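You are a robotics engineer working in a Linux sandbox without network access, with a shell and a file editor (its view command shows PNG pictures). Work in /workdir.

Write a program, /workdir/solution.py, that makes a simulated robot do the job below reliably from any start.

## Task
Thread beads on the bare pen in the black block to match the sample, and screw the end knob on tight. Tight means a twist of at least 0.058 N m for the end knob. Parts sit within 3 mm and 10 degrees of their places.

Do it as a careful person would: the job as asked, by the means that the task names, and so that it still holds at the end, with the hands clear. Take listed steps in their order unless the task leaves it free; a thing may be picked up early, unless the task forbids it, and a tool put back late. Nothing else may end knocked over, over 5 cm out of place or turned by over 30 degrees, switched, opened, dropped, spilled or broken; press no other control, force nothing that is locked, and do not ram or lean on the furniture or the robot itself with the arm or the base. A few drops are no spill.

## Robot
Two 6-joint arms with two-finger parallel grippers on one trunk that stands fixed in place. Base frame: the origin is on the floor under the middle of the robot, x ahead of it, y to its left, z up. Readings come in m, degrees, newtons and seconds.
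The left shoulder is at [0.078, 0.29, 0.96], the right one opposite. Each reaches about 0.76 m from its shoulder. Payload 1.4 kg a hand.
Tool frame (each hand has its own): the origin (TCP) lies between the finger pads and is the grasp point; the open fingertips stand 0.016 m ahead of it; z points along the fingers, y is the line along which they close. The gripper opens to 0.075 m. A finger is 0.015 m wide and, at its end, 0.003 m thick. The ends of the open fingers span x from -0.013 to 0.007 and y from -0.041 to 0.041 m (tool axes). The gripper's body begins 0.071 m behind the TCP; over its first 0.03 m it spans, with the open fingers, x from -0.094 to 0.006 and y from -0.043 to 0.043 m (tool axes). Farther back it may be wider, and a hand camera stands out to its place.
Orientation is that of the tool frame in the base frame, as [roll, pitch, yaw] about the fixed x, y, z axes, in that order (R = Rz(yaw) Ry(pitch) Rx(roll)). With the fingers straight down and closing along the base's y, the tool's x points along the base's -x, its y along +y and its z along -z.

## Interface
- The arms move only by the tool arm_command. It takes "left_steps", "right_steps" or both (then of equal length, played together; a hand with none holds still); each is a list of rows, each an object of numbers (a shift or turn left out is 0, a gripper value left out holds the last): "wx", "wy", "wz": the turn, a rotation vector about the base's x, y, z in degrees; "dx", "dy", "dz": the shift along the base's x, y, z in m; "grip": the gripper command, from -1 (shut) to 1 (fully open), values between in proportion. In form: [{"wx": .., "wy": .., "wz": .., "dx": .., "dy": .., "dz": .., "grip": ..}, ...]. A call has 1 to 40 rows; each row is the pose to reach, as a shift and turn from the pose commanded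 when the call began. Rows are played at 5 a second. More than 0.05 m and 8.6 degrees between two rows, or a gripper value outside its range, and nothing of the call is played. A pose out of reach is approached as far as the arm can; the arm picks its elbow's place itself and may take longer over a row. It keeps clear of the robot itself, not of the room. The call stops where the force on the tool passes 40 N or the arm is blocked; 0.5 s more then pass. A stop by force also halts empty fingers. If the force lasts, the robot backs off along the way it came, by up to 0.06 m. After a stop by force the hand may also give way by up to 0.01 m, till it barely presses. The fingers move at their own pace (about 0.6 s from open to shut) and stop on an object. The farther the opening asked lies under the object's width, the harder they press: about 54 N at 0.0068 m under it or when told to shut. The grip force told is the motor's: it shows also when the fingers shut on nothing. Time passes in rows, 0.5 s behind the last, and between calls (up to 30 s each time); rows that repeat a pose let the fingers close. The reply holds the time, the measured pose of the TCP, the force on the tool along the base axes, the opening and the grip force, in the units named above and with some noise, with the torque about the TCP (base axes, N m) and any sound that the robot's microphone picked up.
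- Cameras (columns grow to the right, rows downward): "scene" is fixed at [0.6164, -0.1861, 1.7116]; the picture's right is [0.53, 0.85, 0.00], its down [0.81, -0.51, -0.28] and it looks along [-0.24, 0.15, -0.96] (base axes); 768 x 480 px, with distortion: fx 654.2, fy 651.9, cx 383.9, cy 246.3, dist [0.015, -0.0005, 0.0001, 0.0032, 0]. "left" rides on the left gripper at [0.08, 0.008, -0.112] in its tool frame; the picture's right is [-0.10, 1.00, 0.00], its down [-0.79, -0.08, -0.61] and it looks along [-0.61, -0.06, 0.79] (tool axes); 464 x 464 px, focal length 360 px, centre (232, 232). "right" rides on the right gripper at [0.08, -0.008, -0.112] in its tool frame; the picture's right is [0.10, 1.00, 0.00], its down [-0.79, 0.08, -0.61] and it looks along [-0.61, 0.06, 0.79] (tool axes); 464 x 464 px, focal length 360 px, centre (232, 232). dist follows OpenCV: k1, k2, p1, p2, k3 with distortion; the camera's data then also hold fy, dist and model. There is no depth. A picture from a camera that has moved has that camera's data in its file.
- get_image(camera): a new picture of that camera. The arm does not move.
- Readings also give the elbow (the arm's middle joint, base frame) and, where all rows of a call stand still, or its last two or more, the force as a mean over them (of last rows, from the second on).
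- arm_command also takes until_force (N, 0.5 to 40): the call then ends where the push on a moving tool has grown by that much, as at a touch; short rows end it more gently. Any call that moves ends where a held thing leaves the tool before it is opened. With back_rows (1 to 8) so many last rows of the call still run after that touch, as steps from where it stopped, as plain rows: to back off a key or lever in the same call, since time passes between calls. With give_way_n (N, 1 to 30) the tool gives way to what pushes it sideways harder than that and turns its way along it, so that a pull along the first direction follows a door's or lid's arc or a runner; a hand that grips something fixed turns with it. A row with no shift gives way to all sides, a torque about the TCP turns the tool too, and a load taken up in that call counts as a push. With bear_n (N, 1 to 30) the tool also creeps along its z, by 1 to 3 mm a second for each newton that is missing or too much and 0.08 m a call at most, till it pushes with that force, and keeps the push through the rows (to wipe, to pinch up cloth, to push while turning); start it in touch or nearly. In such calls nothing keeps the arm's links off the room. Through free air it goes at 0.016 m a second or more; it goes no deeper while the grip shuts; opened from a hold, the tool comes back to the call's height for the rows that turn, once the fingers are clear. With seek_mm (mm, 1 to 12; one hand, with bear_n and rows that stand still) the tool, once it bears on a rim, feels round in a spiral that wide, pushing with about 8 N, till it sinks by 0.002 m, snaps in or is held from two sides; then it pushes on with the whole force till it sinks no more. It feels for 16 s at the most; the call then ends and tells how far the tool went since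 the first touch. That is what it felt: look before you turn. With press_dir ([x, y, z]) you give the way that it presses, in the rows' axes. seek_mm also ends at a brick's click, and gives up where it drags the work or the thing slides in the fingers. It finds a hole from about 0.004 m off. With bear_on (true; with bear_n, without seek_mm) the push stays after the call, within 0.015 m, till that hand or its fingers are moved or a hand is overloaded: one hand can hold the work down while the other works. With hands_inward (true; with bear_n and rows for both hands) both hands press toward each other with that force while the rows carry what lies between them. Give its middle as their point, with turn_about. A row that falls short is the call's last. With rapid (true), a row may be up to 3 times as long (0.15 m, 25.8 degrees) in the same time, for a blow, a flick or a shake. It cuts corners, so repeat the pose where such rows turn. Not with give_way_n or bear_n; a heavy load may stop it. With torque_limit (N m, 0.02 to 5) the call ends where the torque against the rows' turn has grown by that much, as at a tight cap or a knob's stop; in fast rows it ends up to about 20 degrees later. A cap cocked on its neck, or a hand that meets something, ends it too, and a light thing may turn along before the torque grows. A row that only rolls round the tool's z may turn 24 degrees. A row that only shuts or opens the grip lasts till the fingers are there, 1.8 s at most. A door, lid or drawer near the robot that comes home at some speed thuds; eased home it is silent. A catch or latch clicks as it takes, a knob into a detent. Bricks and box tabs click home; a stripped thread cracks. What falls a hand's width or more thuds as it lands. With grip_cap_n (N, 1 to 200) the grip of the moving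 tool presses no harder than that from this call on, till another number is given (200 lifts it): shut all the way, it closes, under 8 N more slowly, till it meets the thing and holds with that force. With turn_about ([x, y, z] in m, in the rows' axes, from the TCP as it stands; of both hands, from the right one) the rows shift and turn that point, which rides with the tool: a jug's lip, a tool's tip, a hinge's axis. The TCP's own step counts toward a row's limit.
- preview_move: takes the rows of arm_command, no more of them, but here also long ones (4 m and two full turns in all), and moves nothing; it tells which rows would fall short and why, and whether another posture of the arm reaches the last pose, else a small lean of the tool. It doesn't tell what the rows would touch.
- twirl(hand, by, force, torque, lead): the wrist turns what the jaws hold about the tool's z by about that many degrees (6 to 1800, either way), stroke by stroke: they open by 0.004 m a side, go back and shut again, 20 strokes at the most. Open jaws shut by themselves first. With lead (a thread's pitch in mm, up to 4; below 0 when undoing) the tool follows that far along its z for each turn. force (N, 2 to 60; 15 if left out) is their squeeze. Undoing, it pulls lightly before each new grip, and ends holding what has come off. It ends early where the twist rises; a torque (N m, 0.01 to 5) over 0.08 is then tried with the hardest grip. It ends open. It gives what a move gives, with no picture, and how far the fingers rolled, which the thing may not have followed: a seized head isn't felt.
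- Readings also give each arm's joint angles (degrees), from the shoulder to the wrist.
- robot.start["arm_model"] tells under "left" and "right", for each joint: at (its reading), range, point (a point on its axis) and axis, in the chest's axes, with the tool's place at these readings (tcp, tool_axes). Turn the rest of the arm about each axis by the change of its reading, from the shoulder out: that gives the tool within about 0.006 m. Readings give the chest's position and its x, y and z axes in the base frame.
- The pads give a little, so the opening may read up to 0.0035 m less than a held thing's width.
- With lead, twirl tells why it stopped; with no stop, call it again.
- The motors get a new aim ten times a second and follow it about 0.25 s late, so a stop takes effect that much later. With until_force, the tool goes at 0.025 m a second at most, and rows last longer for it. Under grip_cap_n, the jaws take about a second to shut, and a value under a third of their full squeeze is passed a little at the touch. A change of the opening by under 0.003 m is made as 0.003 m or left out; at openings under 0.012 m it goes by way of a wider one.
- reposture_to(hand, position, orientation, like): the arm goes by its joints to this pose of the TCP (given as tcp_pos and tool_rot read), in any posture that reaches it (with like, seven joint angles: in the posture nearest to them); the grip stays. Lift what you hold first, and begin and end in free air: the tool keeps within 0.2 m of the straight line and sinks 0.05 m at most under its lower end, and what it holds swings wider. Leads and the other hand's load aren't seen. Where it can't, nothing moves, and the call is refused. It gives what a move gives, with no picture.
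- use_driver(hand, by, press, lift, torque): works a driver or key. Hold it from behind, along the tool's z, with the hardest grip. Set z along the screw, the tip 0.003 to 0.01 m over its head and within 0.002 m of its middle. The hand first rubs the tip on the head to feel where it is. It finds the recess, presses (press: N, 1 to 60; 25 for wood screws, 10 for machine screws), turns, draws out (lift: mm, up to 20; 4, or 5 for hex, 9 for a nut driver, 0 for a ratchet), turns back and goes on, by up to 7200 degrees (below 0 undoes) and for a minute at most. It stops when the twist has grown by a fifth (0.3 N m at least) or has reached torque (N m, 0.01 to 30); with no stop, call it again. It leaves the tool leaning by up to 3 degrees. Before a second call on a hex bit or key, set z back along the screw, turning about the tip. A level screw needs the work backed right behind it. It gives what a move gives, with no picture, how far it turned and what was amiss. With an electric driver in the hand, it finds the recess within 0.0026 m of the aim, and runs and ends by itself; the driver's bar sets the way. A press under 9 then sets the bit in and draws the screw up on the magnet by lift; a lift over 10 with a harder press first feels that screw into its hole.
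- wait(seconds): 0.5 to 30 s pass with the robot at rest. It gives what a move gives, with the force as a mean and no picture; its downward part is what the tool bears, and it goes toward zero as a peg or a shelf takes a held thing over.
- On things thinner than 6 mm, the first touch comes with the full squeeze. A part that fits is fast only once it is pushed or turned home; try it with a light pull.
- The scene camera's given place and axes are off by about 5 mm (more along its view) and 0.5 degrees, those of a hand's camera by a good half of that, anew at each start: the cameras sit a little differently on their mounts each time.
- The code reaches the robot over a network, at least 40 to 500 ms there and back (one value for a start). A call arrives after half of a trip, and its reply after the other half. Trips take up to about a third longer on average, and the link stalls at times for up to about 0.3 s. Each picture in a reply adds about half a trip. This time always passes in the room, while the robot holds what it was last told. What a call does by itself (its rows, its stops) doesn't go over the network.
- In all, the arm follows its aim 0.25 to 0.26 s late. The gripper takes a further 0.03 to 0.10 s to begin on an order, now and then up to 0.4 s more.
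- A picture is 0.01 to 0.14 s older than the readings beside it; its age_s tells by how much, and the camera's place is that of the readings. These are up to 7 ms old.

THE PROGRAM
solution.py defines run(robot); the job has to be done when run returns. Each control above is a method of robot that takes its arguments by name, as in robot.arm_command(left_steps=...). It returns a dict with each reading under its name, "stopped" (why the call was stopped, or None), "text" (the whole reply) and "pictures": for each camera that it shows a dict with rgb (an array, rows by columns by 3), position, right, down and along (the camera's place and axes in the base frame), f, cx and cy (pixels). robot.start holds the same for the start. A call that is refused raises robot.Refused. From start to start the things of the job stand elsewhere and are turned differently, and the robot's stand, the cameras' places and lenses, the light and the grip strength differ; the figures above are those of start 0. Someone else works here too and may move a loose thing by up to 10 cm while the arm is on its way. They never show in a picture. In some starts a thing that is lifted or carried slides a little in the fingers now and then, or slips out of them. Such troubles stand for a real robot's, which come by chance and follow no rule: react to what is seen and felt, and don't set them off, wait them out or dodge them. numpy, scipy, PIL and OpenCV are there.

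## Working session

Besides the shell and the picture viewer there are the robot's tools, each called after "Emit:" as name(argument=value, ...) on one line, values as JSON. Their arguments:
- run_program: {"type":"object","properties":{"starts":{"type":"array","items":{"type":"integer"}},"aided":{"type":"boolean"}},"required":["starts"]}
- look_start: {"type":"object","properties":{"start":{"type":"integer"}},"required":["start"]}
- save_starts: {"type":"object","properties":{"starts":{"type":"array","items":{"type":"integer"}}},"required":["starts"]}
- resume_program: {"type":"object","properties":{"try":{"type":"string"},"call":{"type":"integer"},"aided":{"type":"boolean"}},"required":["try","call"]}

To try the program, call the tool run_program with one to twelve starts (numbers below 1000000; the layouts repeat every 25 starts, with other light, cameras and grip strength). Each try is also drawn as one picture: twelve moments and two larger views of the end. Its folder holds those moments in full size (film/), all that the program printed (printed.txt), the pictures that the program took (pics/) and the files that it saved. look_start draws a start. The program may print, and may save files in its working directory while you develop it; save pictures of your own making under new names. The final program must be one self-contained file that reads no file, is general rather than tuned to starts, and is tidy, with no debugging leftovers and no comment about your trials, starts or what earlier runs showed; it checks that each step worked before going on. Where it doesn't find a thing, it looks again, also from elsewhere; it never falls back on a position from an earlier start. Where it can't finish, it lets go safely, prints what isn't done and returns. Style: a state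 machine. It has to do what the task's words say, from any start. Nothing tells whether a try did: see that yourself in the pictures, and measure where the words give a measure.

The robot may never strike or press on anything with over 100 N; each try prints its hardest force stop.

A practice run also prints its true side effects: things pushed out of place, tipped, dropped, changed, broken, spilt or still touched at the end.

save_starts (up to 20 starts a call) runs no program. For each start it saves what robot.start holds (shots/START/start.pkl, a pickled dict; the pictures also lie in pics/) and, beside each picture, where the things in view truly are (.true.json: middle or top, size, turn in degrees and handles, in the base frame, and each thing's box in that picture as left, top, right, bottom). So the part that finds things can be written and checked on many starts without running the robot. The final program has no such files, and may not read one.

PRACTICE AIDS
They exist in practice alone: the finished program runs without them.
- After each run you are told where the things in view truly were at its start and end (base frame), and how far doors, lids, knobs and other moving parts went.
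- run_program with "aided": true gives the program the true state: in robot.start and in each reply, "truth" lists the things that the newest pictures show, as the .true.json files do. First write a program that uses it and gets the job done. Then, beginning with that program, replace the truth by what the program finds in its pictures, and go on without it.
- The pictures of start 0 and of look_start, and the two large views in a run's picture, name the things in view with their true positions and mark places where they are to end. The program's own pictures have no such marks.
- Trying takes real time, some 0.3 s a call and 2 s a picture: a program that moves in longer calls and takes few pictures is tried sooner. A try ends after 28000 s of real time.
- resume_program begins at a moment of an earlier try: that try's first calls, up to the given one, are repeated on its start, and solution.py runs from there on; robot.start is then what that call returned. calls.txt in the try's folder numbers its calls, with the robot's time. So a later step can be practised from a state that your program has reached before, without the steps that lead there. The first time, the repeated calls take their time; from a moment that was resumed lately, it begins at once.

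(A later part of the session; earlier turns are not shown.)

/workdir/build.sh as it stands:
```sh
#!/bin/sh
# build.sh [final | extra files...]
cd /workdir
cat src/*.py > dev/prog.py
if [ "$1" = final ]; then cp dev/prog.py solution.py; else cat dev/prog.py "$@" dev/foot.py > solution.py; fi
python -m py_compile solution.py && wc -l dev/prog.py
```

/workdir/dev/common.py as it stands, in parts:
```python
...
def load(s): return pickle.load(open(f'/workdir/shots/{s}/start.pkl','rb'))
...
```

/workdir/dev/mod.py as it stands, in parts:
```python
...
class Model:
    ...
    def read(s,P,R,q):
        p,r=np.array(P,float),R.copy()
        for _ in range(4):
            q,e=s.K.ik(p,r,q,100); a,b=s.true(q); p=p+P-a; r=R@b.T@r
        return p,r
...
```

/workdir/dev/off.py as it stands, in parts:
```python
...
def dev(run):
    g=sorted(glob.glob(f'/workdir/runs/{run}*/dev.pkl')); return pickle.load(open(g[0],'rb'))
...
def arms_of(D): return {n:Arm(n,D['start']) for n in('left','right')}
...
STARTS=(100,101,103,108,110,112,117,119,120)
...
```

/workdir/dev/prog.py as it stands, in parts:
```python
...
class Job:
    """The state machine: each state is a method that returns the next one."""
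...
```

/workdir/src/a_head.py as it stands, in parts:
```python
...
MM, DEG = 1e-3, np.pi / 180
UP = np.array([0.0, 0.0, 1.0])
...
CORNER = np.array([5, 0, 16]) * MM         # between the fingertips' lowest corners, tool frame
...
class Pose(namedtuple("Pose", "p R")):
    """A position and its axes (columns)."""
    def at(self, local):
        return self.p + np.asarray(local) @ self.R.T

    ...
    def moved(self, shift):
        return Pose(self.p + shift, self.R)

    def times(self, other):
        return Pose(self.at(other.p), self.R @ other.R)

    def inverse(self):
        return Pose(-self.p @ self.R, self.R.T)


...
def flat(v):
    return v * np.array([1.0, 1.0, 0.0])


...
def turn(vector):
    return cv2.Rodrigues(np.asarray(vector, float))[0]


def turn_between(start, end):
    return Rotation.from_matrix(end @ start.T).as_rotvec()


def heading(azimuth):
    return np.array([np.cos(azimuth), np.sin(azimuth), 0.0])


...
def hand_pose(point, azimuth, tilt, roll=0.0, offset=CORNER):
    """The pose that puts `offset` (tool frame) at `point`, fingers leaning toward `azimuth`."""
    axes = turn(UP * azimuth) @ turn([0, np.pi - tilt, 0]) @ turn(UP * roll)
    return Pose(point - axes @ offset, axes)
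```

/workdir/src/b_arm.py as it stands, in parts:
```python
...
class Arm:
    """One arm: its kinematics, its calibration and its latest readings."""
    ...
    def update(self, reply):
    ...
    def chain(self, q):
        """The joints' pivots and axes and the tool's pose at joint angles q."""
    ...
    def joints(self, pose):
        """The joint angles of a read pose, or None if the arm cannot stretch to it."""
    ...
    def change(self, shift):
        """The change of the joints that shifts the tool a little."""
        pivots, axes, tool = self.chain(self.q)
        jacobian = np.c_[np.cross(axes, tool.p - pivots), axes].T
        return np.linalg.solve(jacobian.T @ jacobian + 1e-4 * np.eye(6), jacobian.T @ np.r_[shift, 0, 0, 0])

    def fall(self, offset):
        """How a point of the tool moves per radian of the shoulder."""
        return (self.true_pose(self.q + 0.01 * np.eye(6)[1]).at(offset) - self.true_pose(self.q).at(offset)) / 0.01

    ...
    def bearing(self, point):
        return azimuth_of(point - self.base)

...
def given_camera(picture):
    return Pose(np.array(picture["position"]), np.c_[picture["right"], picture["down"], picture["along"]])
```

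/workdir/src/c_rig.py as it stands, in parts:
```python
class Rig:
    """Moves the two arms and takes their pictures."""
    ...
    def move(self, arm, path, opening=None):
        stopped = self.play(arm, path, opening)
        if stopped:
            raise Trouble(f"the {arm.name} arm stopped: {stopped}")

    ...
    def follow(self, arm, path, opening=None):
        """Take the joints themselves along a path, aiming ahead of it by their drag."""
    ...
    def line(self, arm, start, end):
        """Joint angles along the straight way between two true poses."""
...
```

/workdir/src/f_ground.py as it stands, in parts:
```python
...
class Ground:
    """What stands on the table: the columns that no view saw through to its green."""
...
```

```bash
cd /workdir; sed -n '1,3p;139,146p' runs/022_start106/calls.txt | cut -c1-200; cat > dev/w3.py <<'E'
from off import *
import sys
for run in ['022']+['021_start%d'%s for s in STARTS[:5]]:
    D=dev(run); A=arms_of(D)
    S={n:[] for n in A}
    for n,(fn,k,r) in enumerate(D['calls'][:62]):
        if fn=='arm_command':
            for arm in A.values(): arm.update(r)
        elif fn=='get_image':
            v=[v for v in D['views'] if v['call']==n+1][0]; arm=A[v['arm']]
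            m=arm.read.inverse().times(given_camera(v['picture']))
            S[arm.name].append(np.r_[(m.p-arm.given_mount.p)*1e3,np.degrees(turn_between(arm.given_mount.R,m.R))])
    for n in S: print(run,n,np.mean(S[n],0),np.std(S[n],0), A[n].given_mount.p*1e3)
p=D['start']['pictures']['left']; print({k:v for k,v in p.items() if k!='rgb'})
p=D['views'][0]['picture']; print({k:v for k,v in p.items() if k!='rgb'})
print(D['start'].keys())
E
cd dev; python w3.py
```

```text
1 5.2 s arm_command
2 5.4 s get_image
3 8.6 s arm_command
139 342.4 s arm_command
140 349.1 s arm_command
141 351.4 s arm_command
142 351.6 s get_image
143 351.8 s get_image
144 354.4 s arm_command
145 356.9 s arm_command
146 359.4 s arm_command
022 left [-0.28  0.23 -0.13 -0.01 -0.02 -0.01] [0.29 0.21 0.18 0.04 0.03 0.04] [  80.38    7.07 -111.25]
022 right [ 0.62 -0.   -0.05 -0.03 -0.05 -0.01] [0.45 0.25 0.26 0.04 0.03 0.03] [  79.57   -8.89 -111.73]
021_start100 left [ 0.14  0.17  0.   -0.07  0.04 -0.02] [0.27 0.31 0.14 0.02 0.05 0.03] [  79.49    7.54 -111.14]
021_start100 right [ 0.25 -0.72  0.41 -0.02 -0.01 -0.01] [0.22 0.49 0.16 0.04 0.03 0.02] [  78.67   -7.58 -111.78]
021_start101 left [-0.16  0.01 -0.09  0.01  0.04 -0.04] [0.22 0.3  0.14 0.04 0.03 0.03] [  79.84    7.52 -111.18]
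021_start101 right [ 0.07 -0.05  0.25 -0.01  0.07 -0.  ] [0.32 0.37 0.23 0.02 0.03 0.04] [  79.18   -8.43 -111.77]
021_start103 left [ 0.13 -0.18  0.11  0.04 -0.03 -0.02] [0.16 0.28 0.21 0.02 0.04 0.03] [  80.65    7.97 -111.56]
021_start103 right [-0.32  0.84 -0.4   0.05  0.   -0.04] [0.27 0.72 0.22 0.03 0.03 0.03] [  81.42   -8.58 -111.78]
021_start108 left [ 0.54  0.08  0.24  0.06 -0.02 -0.04] [0.26 0.13 0.17 0.04 0.03 0.04] [  79.67    8.18 -111.72]
021_start108 right [ 0.06 -0.12 -0.17  0.02 -0.03  0.03] [0.5  0.33 0.19 0.04 0.03 0.02] [  80.     -6.98 -111.63]
021_start110 left [ 0.39 -0.17 -0.05  0.   -0.07 -0.06] [0.19 0.19 0.18 0.03 0.04 0.03] [  79.73    8.45 -111.34]
021_start110 right [-0.37  0.15 -0.08 -0.03  0.   -0.03] [0.39 0.16 0.22 0.05 0.03 0.03] [  80.33   -7.15 -111.48]
{'position': array([0.22, 0.15, 1.11]), 'right': array([ 0.1 ,  0.99, -0.01]), 'down': array([ 0.79, -0.07,  0.61]), 'along': array([ 0.61, -0.07, -0.79]), 'f': 360.5, 'cx': 232.0, 'cy': 232.0, 'age_s': 0.028}
{'position': array([0.15, 0.23, 1.11]), 'right': array([0.77, 0.64, 0.02]), 'down': array([ 0.37, -0.48,  0.8 ]), 'along': array([ 0.52, -0.61, -0.6 ]), 'f': 360.5, 'cx': 232.0, 'cy': 232.0, 'age_s': 0.023}
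dict_keys(['stopped', 'text', 'clock', 'left_tcp_pos', 'left_tool_rot', 'left_contact_force', 'left_ft_torque', 'left_gripper_width', 'left_grasp_force', 'left_joint angles', 'left_elbow', 'right_tcp_pos', 'right_tool_rot', 'right_contact_force', 'right_ft_torque', 'right_gripper_width', 'right_grasp_force', 'right_joint angles', 'right_elbow', 'chest position', 'chest axes', 'head pan, tilt', 'truth', 'pictures', 'arm_model'])
```

```bash
cd /workdir; cat > dev/x_base.py <<'E'

import pickle,glob
def revive(robot,run,call):
    D=pickle.load(open(glob.glob(f'/workdir/runs/{run}*/dev.pkl')[0],'rb'))
    class R0: start=D['start']
    job=Job.__new__(Job); rig=Rig.__new__(Rig); rig.robot=robot; rig.arms=[Arm(n,D['start']) for n in('left','right')]; rig.ground=Ground(); rig.towers=[]
    for arm in rig.arms:
        c=arm.chain(arm.aim)[2]
        for fn,k,r in D['calls'][:call]:
            if fn=='arm_command':
                arm.update(r)
                if arm.name+'_steps' in k:
                    w=k[arm.name+'_steps'][-1]; c=Pose(c.p+[w['dx'],w['dy'],w['dz']],turn(np.radians([w['wx'],w['wy'],w['wz']]))@c.R)
        arm.aim=arm.joints(c)
        v=[v for v in D['views'] if v['arm']==arm.name and v['call']<=call][-1]
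        arm.errors,arm.tips,arm.table_colour=v['errors'],v['tips'],v['table']
    return D,rig
E
cat > dev/x_land.py <<'E'
def run(robot):
    D,rig=revive(robot,'022',143); arm=rig.arms[0]
    aim=arm.aim+arm.change(0.02*UP); rng=np.random.default_rng(0)
    ru=np.array([1.3,-2,-2,-1.5,1.5,0])*DEG
    def rest():
        a=arm.read.p; arm.update(robot.wait(seconds=0.5)); return a,arm.read.p
    S=dict(s1=[p*ru for p in (1.3,1.3,1,.75,.5,.25,0,0)],
      big=[2*p*ru for p in (1,1,1,.75,.5,.25,0,0)],
      ease=[p*ru for p in (1.3,1.3,.8,.5,.3,.18,.1,.05,0,0)],
      step=[p*ru for p in (1.3,1.3,1.3,0,0)],
      half=[p*ru for p in (1.3,1.3,1.3,.5,0,0)],
      slow=[p*ru for p in [1.3,1.3]+list(np.linspace(.8,0,17))+[0]],
      opp=[p*ru*[1,1,-1,1,1,1] for p in (1.3,1.3,1,.75,.5,.25,0,0)],
      degauss=[s*p*np.array([.6,1.2,1.2,.8,.7,0])*DEG for p,s in zip(np.repeat(np.linspace(1.5,.3,10),2),np.repeat([1,-1]*5,2))]+[0*ru,0*ru])
    for name,path in S.items():
        P=[]
        for i in range(8):
            j=aim+rng.uniform(-.3,.3,6)*DEG
            rig.move(arm,[j+p for p in path]); a,b=rest()
            P.append(np.r_[(b-arm.chain(j)[2].p)*1e3,(b-a)*1e3,np.degrees(j-arm.q)])
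        P=np.array(P); np.set_printoptions(precision=2)
        print(name,'mean',P.mean(0)[:3],P.mean(0)[6:]); print('    sd',P.std(0)[:3],'late',np.sqrt((P**2).mean(0))[3:6],P.std(0)[6:])
    for j in (0,1,2,3):
        rig.move(arm,[aim+p for p in S['s1']]); rest(); q0=arm.q; out=[]
        for i in range(1,15):
            rig.move(arm,[aim-np.sign(ru[j])*np.eye(6)[j]*0.07*i*DEG]*2); out.append(np.degrees(arm.q-q0)[j])
        print('ramp',j,np.array(out),np.degrees(arm.q-q0))
E
./build.sh dev/x_base.py dev/x_land.py
```

```text
1195 dev/prog.py
```

Emit:
resume_program(try="022_start106", call=143)

```text
start 106: the program ran to its end; ended at 728 s after 192 calls; force stops 0; side effects: bp bead2 is still touched; picture: runs/023_start106/film.png
truly, at the start (base frame, m): gold spacer bead middle [0.436, 0.107, 0.744], turned 61.0 degrees; purple round bead middle [0.338, 0.128, 0.747], turned 28.0 degrees; white faceted bead middle [0.359, 0.07, 0.745], turned 133.0 degrees; pink melon bead middle [0.411, -0.137, 0.748], turned 125.0 degrees; teal round bead middle [0.314, -0.113, 0.747], turned 179.0 degrees; gold spacer bead middle [0.544, -0.015, 0.744], turned -180.0 degrees; end knob middle [0.353, -0.007, 0.748], turned -10.0 degrees; bare pen middle [0.511, 0.06, 0.822], turned -90.0 degrees; pin board middle [0.479, 0.19, 0.747], turned -90.0 degrees; pen block middle [0.511, 0.06, 0.764], turned -90.0 degrees; pin board middle [0.479, -0.07, 0.747], turned -90.0 degrees; blue faceted bead middle [0.505, -0.07, 0.755], turned -90.0 degrees; sample stand middle [0.525, 0.276, 0.823], turned -95.0 degrees; yellow round bead middle [0.557, 0.19, 0.757], turned -90.0 degrees; sliding lid middle [0.466, 0.462, 0.749], turned 0.0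 degrees
truly, at the end (base frame, m): gold spacer bead middle [0.51, 0.06, 0.824], turned 39.0 degrees; purple round bead middle [0.501, 0.063, 0.927], turned 12.0 degrees; white faceted bead middle [0.359, 0.07, 0.745], turned 133.0 degrees; pink melon bead middle [0.411, -0.137, 0.748], turned 125.0 degrees; teal round bead middle [0.314, -0.113, 0.747], turned 179.0 degrees; gold spacer bead middle [0.544, -0.015, 0.744], turned -180.0 degrees; end knob middle [0.353, -0.007, 0.748], turned -10.0 degrees; bare pen middle [0.51, 0.06, 0.822], turned -90.0 degrees; pen block middle [0.511, 0.06, 0.764], turned -90.0 degrees; blue faceted bead middle [0.505, -0.07, 0.755], turned -90.0 degrees; yellow round bead middle [0.557, 0.19, 0.757], turned -90.0 degrees; pin board middle [0.479, 0.19, 0.747], turned -90.0 degrees; pin board middle [0.479, -0.07, 0.747], turned -90.0 degrees; sample stand middle [0.525, 0.276, 0.823], turned -95.0 degrees; sliding lid middle [0.466, 0.462, 0.749], turned 0.0 degrees
s1 mean [ 2.27 -2.58  8.47] [-0.28  0.63  0.46  0.3  -0.34  0.02]
    sd [0.7  0.53 1.16] late [0.06 0.09 0.18] [0.05 0.15 0.22 0.15 0.09 0.12]
big mean [ 2.6  -2.82  8.37] [-0.32  0.66  0.33  0.53 -0.44  0.04]
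    sd [0.61 0.22 0.47] late [0.07 0.1  0.1 ] [0.05 0.12 0.26 0.21 0.11 0.1 ]
ease mean [ 1.94 -2.69  7.58] [-0.28  0.57  0.37  0.33 -0.28 -0.06]
    sd [0.76 0.65 1.35] late [0.05 0.09 0.12] [0.04 0.11 0.17 0.2  0.06 0.13]
step mean [ 2.91 -2.83  9.51] [-0.25  0.69  0.5   0.42 -0.29  0.02]
    sd [0.73 0.46 0.68] late [0.23 0.24 0.33] [0.07 0.13 0.17 0.14 0.16 0.13]
half mean [ 2.52 -2.4   8.62] [-0.24  0.62  0.49  0.3  -0.3   0.09]
    sd [1.1  0.2  1.44] late [0.19 0.17 0.61] [0.05 0.17 0.27 0.13 0.11 0.15]
slow mean [ 1.57 -2.63  6.74] [-0.35  0.57  0.25  0.36 -0.46  0.01]
    sd [0.38 0.48 1.13] late [0.06 0.13 0.15] [0.07 0.13 0.09 0.17 0.19 0.14]
opp mean [-0.46 -1.22  2.65] [-0.28  0.58 -0.49  0.55 -0.37  0.08]
    sd [0.44 0.33 0.45] late [0.08 0.07 0.07] [0.08 0.17 0.23 0.2  0.18 0.12]
degauss mean [ 0.58  0.23 -1.86] [ 0.02 -0.3   0.11  0.01 -0.08  0.06]
    sd [0.73 0.43 1.44] late [0.22 0.22 0.05] [0.04 0.1  0.22 0.14 0.13 0.08]
ramp 0 [-0.01 -0.1  -0.23 -0.34 -0.39 -0.46 -0.46 -0.6  -0.61 -0.76 -0.8  -0.93 -0.96 -0.95] [-0.95  0.48  0.04  0.69 -0.27  0.11]
ramp 1 [0.03 0.01 0.01 0.03 0.14 0.13 0.2  0.17 0.73 0.75 0.69 0.69 0.79 0.79] [-0.04  0.79  0.27  0.02  0.08  0.01]
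ramp 2 [ 0.01 -0.08  0.02  0.05  0.42  0.38  0.68  0.69  0.71  0.72  0.67  0.72  0.9   1.07] [-0.11  0.08  1.07  0.1  -0.09  0.06]
ramp 3 [-0.02  0.39  0.47  0.44  0.42  1.17  1.02  1.05  1.05  1.05  1.06  1.06  1.07  1.5 ] [-0.1   0.29  0.53  1.5   0.01 -0.06]
calls 192 views 0 real 95 cpu 1
```

```bash
cd /workdir; cat > dev/x_land.py <<'E'
def run(robot):
    D,rig=revive(robot,'022',143); arm=rig.arms[0]
    rng=np.random.default_rng(0); np.set_printoptions(precision=2)
    rig.follow(arm,rig.line(arm,arm.pose,arm.pose.moved(0.05*UP)))
    b=arm.bearing(arm.pose.p)
    for dist in (0.38,0.6):
        pose=hand_pose(flat(arm.base)+dist*heading(b+0.25)+0.96*UP,b+0.25-0.3,38*DEG)
        rig.follow(arm,rig.line(arm,arm.pose,pose)); aim=arm.q; rad=heading(b+.25); lat=np.cross(UP,rad)
        P4=(1,1,1,.75,.5,.25,0,0); P3=(1,1,1,.66,.33,0,0)
        J=lambda *a:np.array(a)*DEG
        S=dict(opp=(J(1.3,-2,2,-1.5,1.5,0),P4),opp2=(J(2.6,-4,4,-3,3,0),P4),big=(J(2.6,-4,-4,-3,3,0),P4),
           oppw=(J(2.6,-4,4,3,3,0),P4),oppn=(J(2.6,-4,4,0,0,0),P4),
           cart=(arm.change(0.02*UP+0.012*lat),P4),cin=(arm.change(0.012*UP+0.012*lat-0.02*rad),P4),cout=(arm.change(0.012*UP+0.012*lat+0.02*rad),P4))
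        for name,(ru,parts) in S.items():
            P=[]
            for i in range(10):
                j=aim+rng.uniform(-.3,.3,6)*DEG
                rig.move(arm,[j+p*ru for p in parts])
                d=arm.read.at(CORNER)-arm.chain(j)[2].at(CORNER); f=arm.fall(CORNER); e=d-f*d[2]/f[2]
                P.append(np.array([e@rad,e@lat,d[2]])*1e3)
            P=np.array(P); print(dist,name,np.degrees(ru),'mean',P.mean(0),'sd',P.std(0))
E
./build.sh dev/x_base.py dev/x_land.py
```

```text
1195 dev/prog.py
```

Emit:
resume_program(try="022_start106", call=143)

```text
start 106: the program ran to its end; ended at 580 s after 82 calls; force stops 0; side effects: bp bead2 is still touched; picture: runs/024_start106/film.png
truly, at the start (base frame, m): gold spacer bead middle [0.436, 0.107, 0.744], turned 61.0 degrees; purple round bead middle [0.338, 0.128, 0.747], turned 28.0 degrees; white faceted bead middle [0.359, 0.07, 0.745], turned 133.0 degrees; pink melon bead middle [0.411, -0.137, 0.748], turned 125.0 degrees; teal round bead middle [0.314, -0.113, 0.747], turned 179.0 degrees; gold spacer bead middle [0.544, -0.015, 0.744], turned -180.0 degrees; end knob middle [0.353, -0.007, 0.748], turned -10.0 degrees; bare pen middle [0.511, 0.06, 0.822], turned -90.0 degrees; pin board middle [0.479, 0.19, 0.747], turned -90.0 degrees; pen block middle [0.511, 0.06, 0.764], turned -90.0 degrees; pin board middle [0.479, -0.07, 0.747], turned -90.0 degrees; blue faceted bead middle [0.505, -0.07, 0.755], turned -90.0 degrees; sample stand middle [0.525, 0.276, 0.823], turned -95.0 degrees; yellow round bead middle [0.557, 0.19, 0.757], turned -90.0 degrees; sliding lid middle [0.466, 0.462, 0.749], turned 0.0 degrees
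truly, at the end (base frame, m): gold spacer bead middle [0.51, 0.06, 0.824], turned 39.0 degrees; purple round bead middle [0.449, 0.204, 0.959], turned 30.0 degrees; white faceted bead middle [0.359, 0.07, 0.745], turned 133.0 degrees; pink melon bead middle [0.411, -0.137, 0.748], turned 125.0 degrees; teal round bead middle [0.314, -0.113, 0.747], turned 179.0 degrees; gold spacer bead middle [0.544, -0.015, 0.744], turned -180.0 degrees; end knob middle [0.353, -0.007, 0.748], turned -10.0 degrees; bare pen middle [0.51, 0.06, 0.822], turned -90.0 degrees; sample stand middle [0.525, 0.276, 0.823], turned -95.0 degrees; blue faceted bead middle [0.505, -0.07, 0.755], turned -90.0 degrees; pin board middle [0.479, 0.19, 0.747], turned -90.0 degrees; pin board middle [0.479, -0.07, 0.747], turned -90.0 degrees; pen block middle [0.511, 0.06, 0.764], turned -90.0 degrees; yellow round bead middle [0.557, 0.19, 0.757], turned -90.0 degrees; sliding lid middle [0.466, 0.462, 0.749], turned 0.0 degrees
0.38 opp [ 1.3 -2.   2.  -1.5  1.5  0. ] mean [-0.96 -1.42  0.13] sd [0.43 0.31 0.48]
0.38 opp2 [ 2.6 -4.   4.  -3.   3.   0. ] mean [-0.81 -1.11 -0.16] sd [0.25 0.23 0.27]
0.38 big [ 2.6 -4.  -4.  -3.   3.   0. ] mean [ 3.68 -0.8   6.54] sd [0.89 0.42 1.  ]
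0.38 oppw [ 2.6 -4.   4.   3.   3.   0. ] mean [-4.05 -1.28 -2.32] sd [0.57 0.45 0.37]
0.38 oppn [ 2.6 -4.   4.   0.   0.   0. ] mean [-2.42 -2.55 -1.05] sd [0.97 0.51 0.79]
0.38 cart [-2.12 -0.24 -4.39  5.08 -1.34 -1.71] mean [0.74 0.93 3.76] sd [0.35 0.28 1.02]
0.38 cin [-2.36 -4.34  1.59  3.24 -1.49 -1.9 ] mean [-4.18  0.8  -2.25] sd [0.44 0.2  0.41]
0.38 cout [-1.89  4.26 -7.14  3.28 -1.19 -1.52] mean [ 0.92  1.24 -3.24] sd [0.25 0.28 0.49]
Traceback (most recent call last):
  File "solution.py", line 1261, in run
    try: _run(Logged(robot))
         ~~~~^^^^^^^^^^^^^^^
  File "solution.py", line 1220, in run
    rig.follow(arm,rig.line(arm,arm.pose,pose)); aim=arm.q; rad=heading(b+.25); lat=np.cross(UP,rad)
                   ~~~~~~~~^^^^^^^^^^^^^^^^^^^
  File "solution.py", line 343, in line
    raise Trouble(f"a move is out of the {arm.name} arm's reach")
<run_path>.Trouble: a move is out of the left arm's reach
calls 82 views 0 real 61 cpu 0
```

```bash
cd /workdir; python dev/lay.py | head -25 | cut -c1-175; sed -i 's/for dist in (0.38,0.6)/for dist in (0.47,0.56,0.3)/; s/for name,(ru,parts) in S.items():/S=dict(opp2=S["opp2"],opp3=(J(3.5,-6,6,-4.5,4,0),P4),opp23=(J(2.6,-4,4,-3,3,0),P3),cout=S["cout"])\n        for name,(ru,parts) in S.items():/' dev/x_land.py; ./build.sh dev/x_base.py dev/x_land.py
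```

```text
   0 y  0 pen[0.51 0.01] 54/55 S(-2,22) go(-10,-1) go(15,10) pu(-16,9) wh(-12,22) pi(-18,-21) te(-12,4) en(-16,-9) far 0.63
   1 y  0 pen[ 0.51 -0.04] 56/52 S(12,22) go(-16,7) go(-10,-19) pu(-17,-9) wh(-13,-2) pi(9,1) te(-6,6) en(17,0) far 0.67
   2 y  0 pen[ 0.46 -0.04] 53/48 S(10,23) go(-19,4) go(14,-6) pu(-18,10) wh(-12,-8) pi(-17,-18) te(-9,-3) en(-3,8) far 0.58
   3 y 45 pen[0.53 0.12] 50/63 S(12,20) go(-14,-22) go(-14,-8) pu(6,5) wh(-18,-5) pi(-10,3) te(-15,2) en(-7,-6) far 0.55
   4 y  0 pen[0.46 0.06] 47/54 S(15,17) go(-10,-26) go(-6,8) pu(-17,5) wh(-18,-2) pi(-8,1) te(-4,24) en(10,-10) far 0.56
   5 y  0 pen[0.46 0.06] 47/54 S(-5,26) go(-15,20) go(-8,-4) pu(-12,0) wh(10,-8) pi(-22,-10) te(6,-6) en(2,-20) far 0.57
   6 y  0 pen[0.51 0.06] 51/58 S(1,22) go(-8,5) go(3,-8) pu(-17,7) wh(-15,1) pi(-10,-20) te(-20,-17) en(-16,-7) far 0.56
   7 y  0 pen[ 0.51 -0.04] 56/52 S(8,24) go(14,1) go(-11,8) pu(-7,-2) wh(-14,21) pi(3,-22) te(-16,-1) en(-19,-8) far 0.65
   8 y-45 pen[ 0.44 -0.28] 70/38 S? go(-9,-6) go(-20,16) pu(-4,-7) wh(-15,-10) pi(-17,2) te(-7,-27) en(-18,-3) far 0.44
   9 y  0 pen[0.56 0.06] 56/62 S(-4,26) go(-1,-24) go(-6,-0) pu(-11,7) wh(-17,-20) pi(10,-2) te(-19,8) en(-10,2) far 0.66
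  10 y  0 pen[0.56 0.01] 58/59 S(4,24) go(17,-5) go(10,-1) pu(-18,6) wh(-8,3) pi(-9,-3) te(-19,-9) en(-15,-7) far 0.72
  11 y  0 pen[0.56 0.01] 58/59 S? go(12,-7) go(-9,-7) pu(-20,-15) wh(-17,-8) pi(12,5) en(-12,4) far 0.67
  12 y-45 pen[ 0.44 -0.28] 70/38 S? go(-9,-22) go(-9,23) pu(-12,-7) wh(3,-15)* pi(9,-0) te(-6,-7) en(-13,1) far 0.53
  13 y  0 pen[ 0.51 -0.04] 56/52 S(13,16) go(7,3) go(-5,8) pu(-13,-3) wh(-8,1) pi(11,-7) te(-12,6) en(-18,-2) far 0.59
  14 y  0 pen[0.46 0.01] 49/51 S(14,20) go(-5,7) go(-16,-10) pu(-13,2) wh(15,0) pi(-12,-7) te(-9,5) en(0,-8) far 0.62
  15 y-45 pen[ 0.44 -0.28] 70/38 S? go(-7,-23) go(9,-4) pu(8,7) wh(-15,-4) pi(-8,-2) te(-1,-7) en(-12,22) far 0.52
  16 y-45 pen[ 0.44 -0.28] 70/38 S? go(5,-19) go(-7,24) pu(-18,11) wh(-18,-7) pi(9,4) te(9,-4) en(-12,3) far 0.55
  17 y -3 pen[0.56 0.06] 56/62 S? go(-7,7) go(8,-0) pu(6,8) wh(-11,1) pi(-10,21) te(-3,-16) en(-6,-25) far 0.63
  18 y  0 pen[0.46 0.01] 49/51 S(1,25) go(-21,5) go(-10,-8) pu(-15,26) wh(-14,-3) pi(-8,20) te(-13,1) en(-20,-5) far 0.39
  19 y  0 pen[0.41 0.06] 43/50 S(7,24) go(12,1) go(0,-18) pu(18,5) wh(-10,-6) pi(11,5) te(-2,-7) en(-5,23) far 0.57
  20 y-17 pen[0.46 0.06] 47/54 S(-10,21) go(1,-14)* go(-7,-3) pu(-17,-6) wh(-3,-9) pi(-14,-15) te(-6,-25) en(6,5) far 0.52
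  21 y  0 pen[ 0.41 -0.04] 49/44 S(13,23) go(-12,2) go(-16,-18) pu(-15,-5) wh(9,-2) pi(-8,2) te(-2,-7) en(-12,-1) far 0.50
  22 y  0 pen[0.46 0.01] 49/51 S(7,23) go(-14,-6) go(-14,-1) pu(-13,-22) wh(17,-3) pi(-1,7) te(15,-21) en(-19,-20) far 0.63
  23 y  0 pen[0.56 0.11] 54/65 S? go(-9,5) go(2,-7) pu(-1,10) wh(-13,-20) pi(-13,1) te(-6,24) en(14,-15) far 0.70
  24 y-45 pen[ 0.44 -0.28] 70/38 S? go(-19,8) go(-14,3) pu(-4,-7) wh(10,-14) pi(-20,-10) te(-18,-2) en(-9,3) far 0.38
1195 dev/prog.py
```

Emit:
resume_program(try="022_start106", call=143)

```text
start 106: the program ran to its end; ended at 785 s after 125 calls; force stops 0; side effects: bp bead2 is still touched; picture: runs/025_start106/film.png
truly, at the start (base frame, m): gold spacer bead middle [0.436, 0.107, 0.744], turned 61.0 degrees; purple round bead middle [0.338, 0.128, 0.747], turned 28.0 degrees; white faceted bead middle [0.359, 0.07, 0.745], turned 133.0 degrees; pink melon bead middle [0.411, -0.137, 0.748], turned 125.0 degrees; teal round bead middle [0.314, -0.113, 0.747], turned 179.0 degrees; gold spacer bead middle [0.544, -0.015, 0.744], turned -180.0 degrees; end knob middle [0.353, -0.007, 0.748], turned -10.0 degrees; bare pen middle [0.511, 0.06, 0.822], turned -90.0 degrees; pin board middle [0.479, 0.19, 0.747], turned -90.0 degrees; pen block middle [0.511, 0.06, 0.764], turned -90.0 degrees; pin board middle [0.479, -0.07, 0.747], turned -90.0 degrees; blue faceted bead middle [0.505, -0.07, 0.755], turned -90.0 degrees; sample stand middle [0.525, 0.276, 0.823], turned -95.0 degrees; yellow round bead middle [0.557, 0.19, 0.757], turned -90.0 degrees; sliding lid middle [0.466, 0.462, 0.749], turned 0.0 degrees
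truly, at the end (base frame, m): gold spacer bead middle [0.51, 0.06, 0.824], turned 39.0 degrees; purple round bead middle [0.371, 0.223, 0.961], turned 29.0 degrees; white faceted bead middle [0.359, 0.07, 0.745], turned 133.0 degrees; pink melon bead middle [0.411, -0.137, 0.748], turned 125.0 degrees; teal round bead middle [0.314, -0.113, 0.747], turned 179.0 degrees; gold spacer bead middle [0.544, -0.015, 0.744], turned -180.0 degrees; end knob middle [0.353, -0.007, 0.748], turned -10.0 degrees; bare pen middle [0.51, 0.06, 0.822], turned -90.0 degrees; blue faceted bead middle [0.505, -0.07, 0.755], turned -90.0 degrees; pin board middle [0.479, -0.07, 0.747], turned -90.0 degrees; pen block middle [0.511, 0.06, 0.764], turned -90.0 degrees; pin board middle [0.479, 0.19, 0.747], turned -90.0 degrees; sample stand middle [0.525, 0.276, 0.823], turned -95.0 degrees; yellow round bead middle [0.557, 0.19, 0.757], turned -90.0 degrees; sliding lid middle [0.466, 0.462, 0.749], turned 0.0 degrees
0.47 opp2 [ 2.6 -4.   4.  -3.   3.   0. ] mean [-0.46 -1.36  1.82] sd [0.45 0.35 0.48]
0.47 opp3 [ 3.5 -6.   6.  -4.5  4.   0. ] mean [-0.46 -1.49  2.25] sd [0.28 0.28 0.42]
0.47 opp23 [ 2.6 -4.   4.  -3.   3.   0. ] mean [-0.38 -1.34  2.27] sd [0.45 0.36 0.53]
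0.47 cout [-1.52  4.57 -9.04  4.76 -0.96 -1.22] mean [ 0.41  1.47 -6.5 ] sd [0.38 0.28 0.19]
0.56 opp2 [ 2.6 -4.   4.  -3.   3.   0. ] mean [ 0.76 -1.63  5.89] sd [0.55 0.51 0.96]
0.56 opp3 [ 3.5 -6.   6.  -4.5  4.   0. ] mean [ 0.77 -1.96  5.53] sd [0.34 0.39 1.56]
0.56 opp23 [ 2.6 -4.   4.  -3.   3.   0. ] mean [ 0.89 -1.7   5.36] sd [0.29 0.28 1.  ]
0.56 cout [ -1.27   8.64 -17.88   9.48  -0.82  -1.  ] mean [  0.18   2.16 -10.04] sd [0.44 0.57 0.82]
0.3 opp2 [ 2.6 -4.   4.  -3.   3.   0. ] mean [-0.02 -0.59 -1.54] sd [0.4  0.28 0.32]
0.3 opp3 [ 3.5 -6.   6.  -4.5  4.   0. ] mean [-0.09 -0.61 -1.67] sd [0.32 0.38 0.33]
0.3 opp23 [ 2.6 -4.   4.  -3.   3.   0. ] mean [-0.17 -0.73 -1.82] sd [0.34 0.24 0.28]
0.3 cout [-2.37  4.76 -6.17  1.94 -1.49 -1.92] mean [ 0.96  0.67 -1.26] sd [0.37 0.26 0.34]
calls 125 views 0 real 116 cpu 1
```

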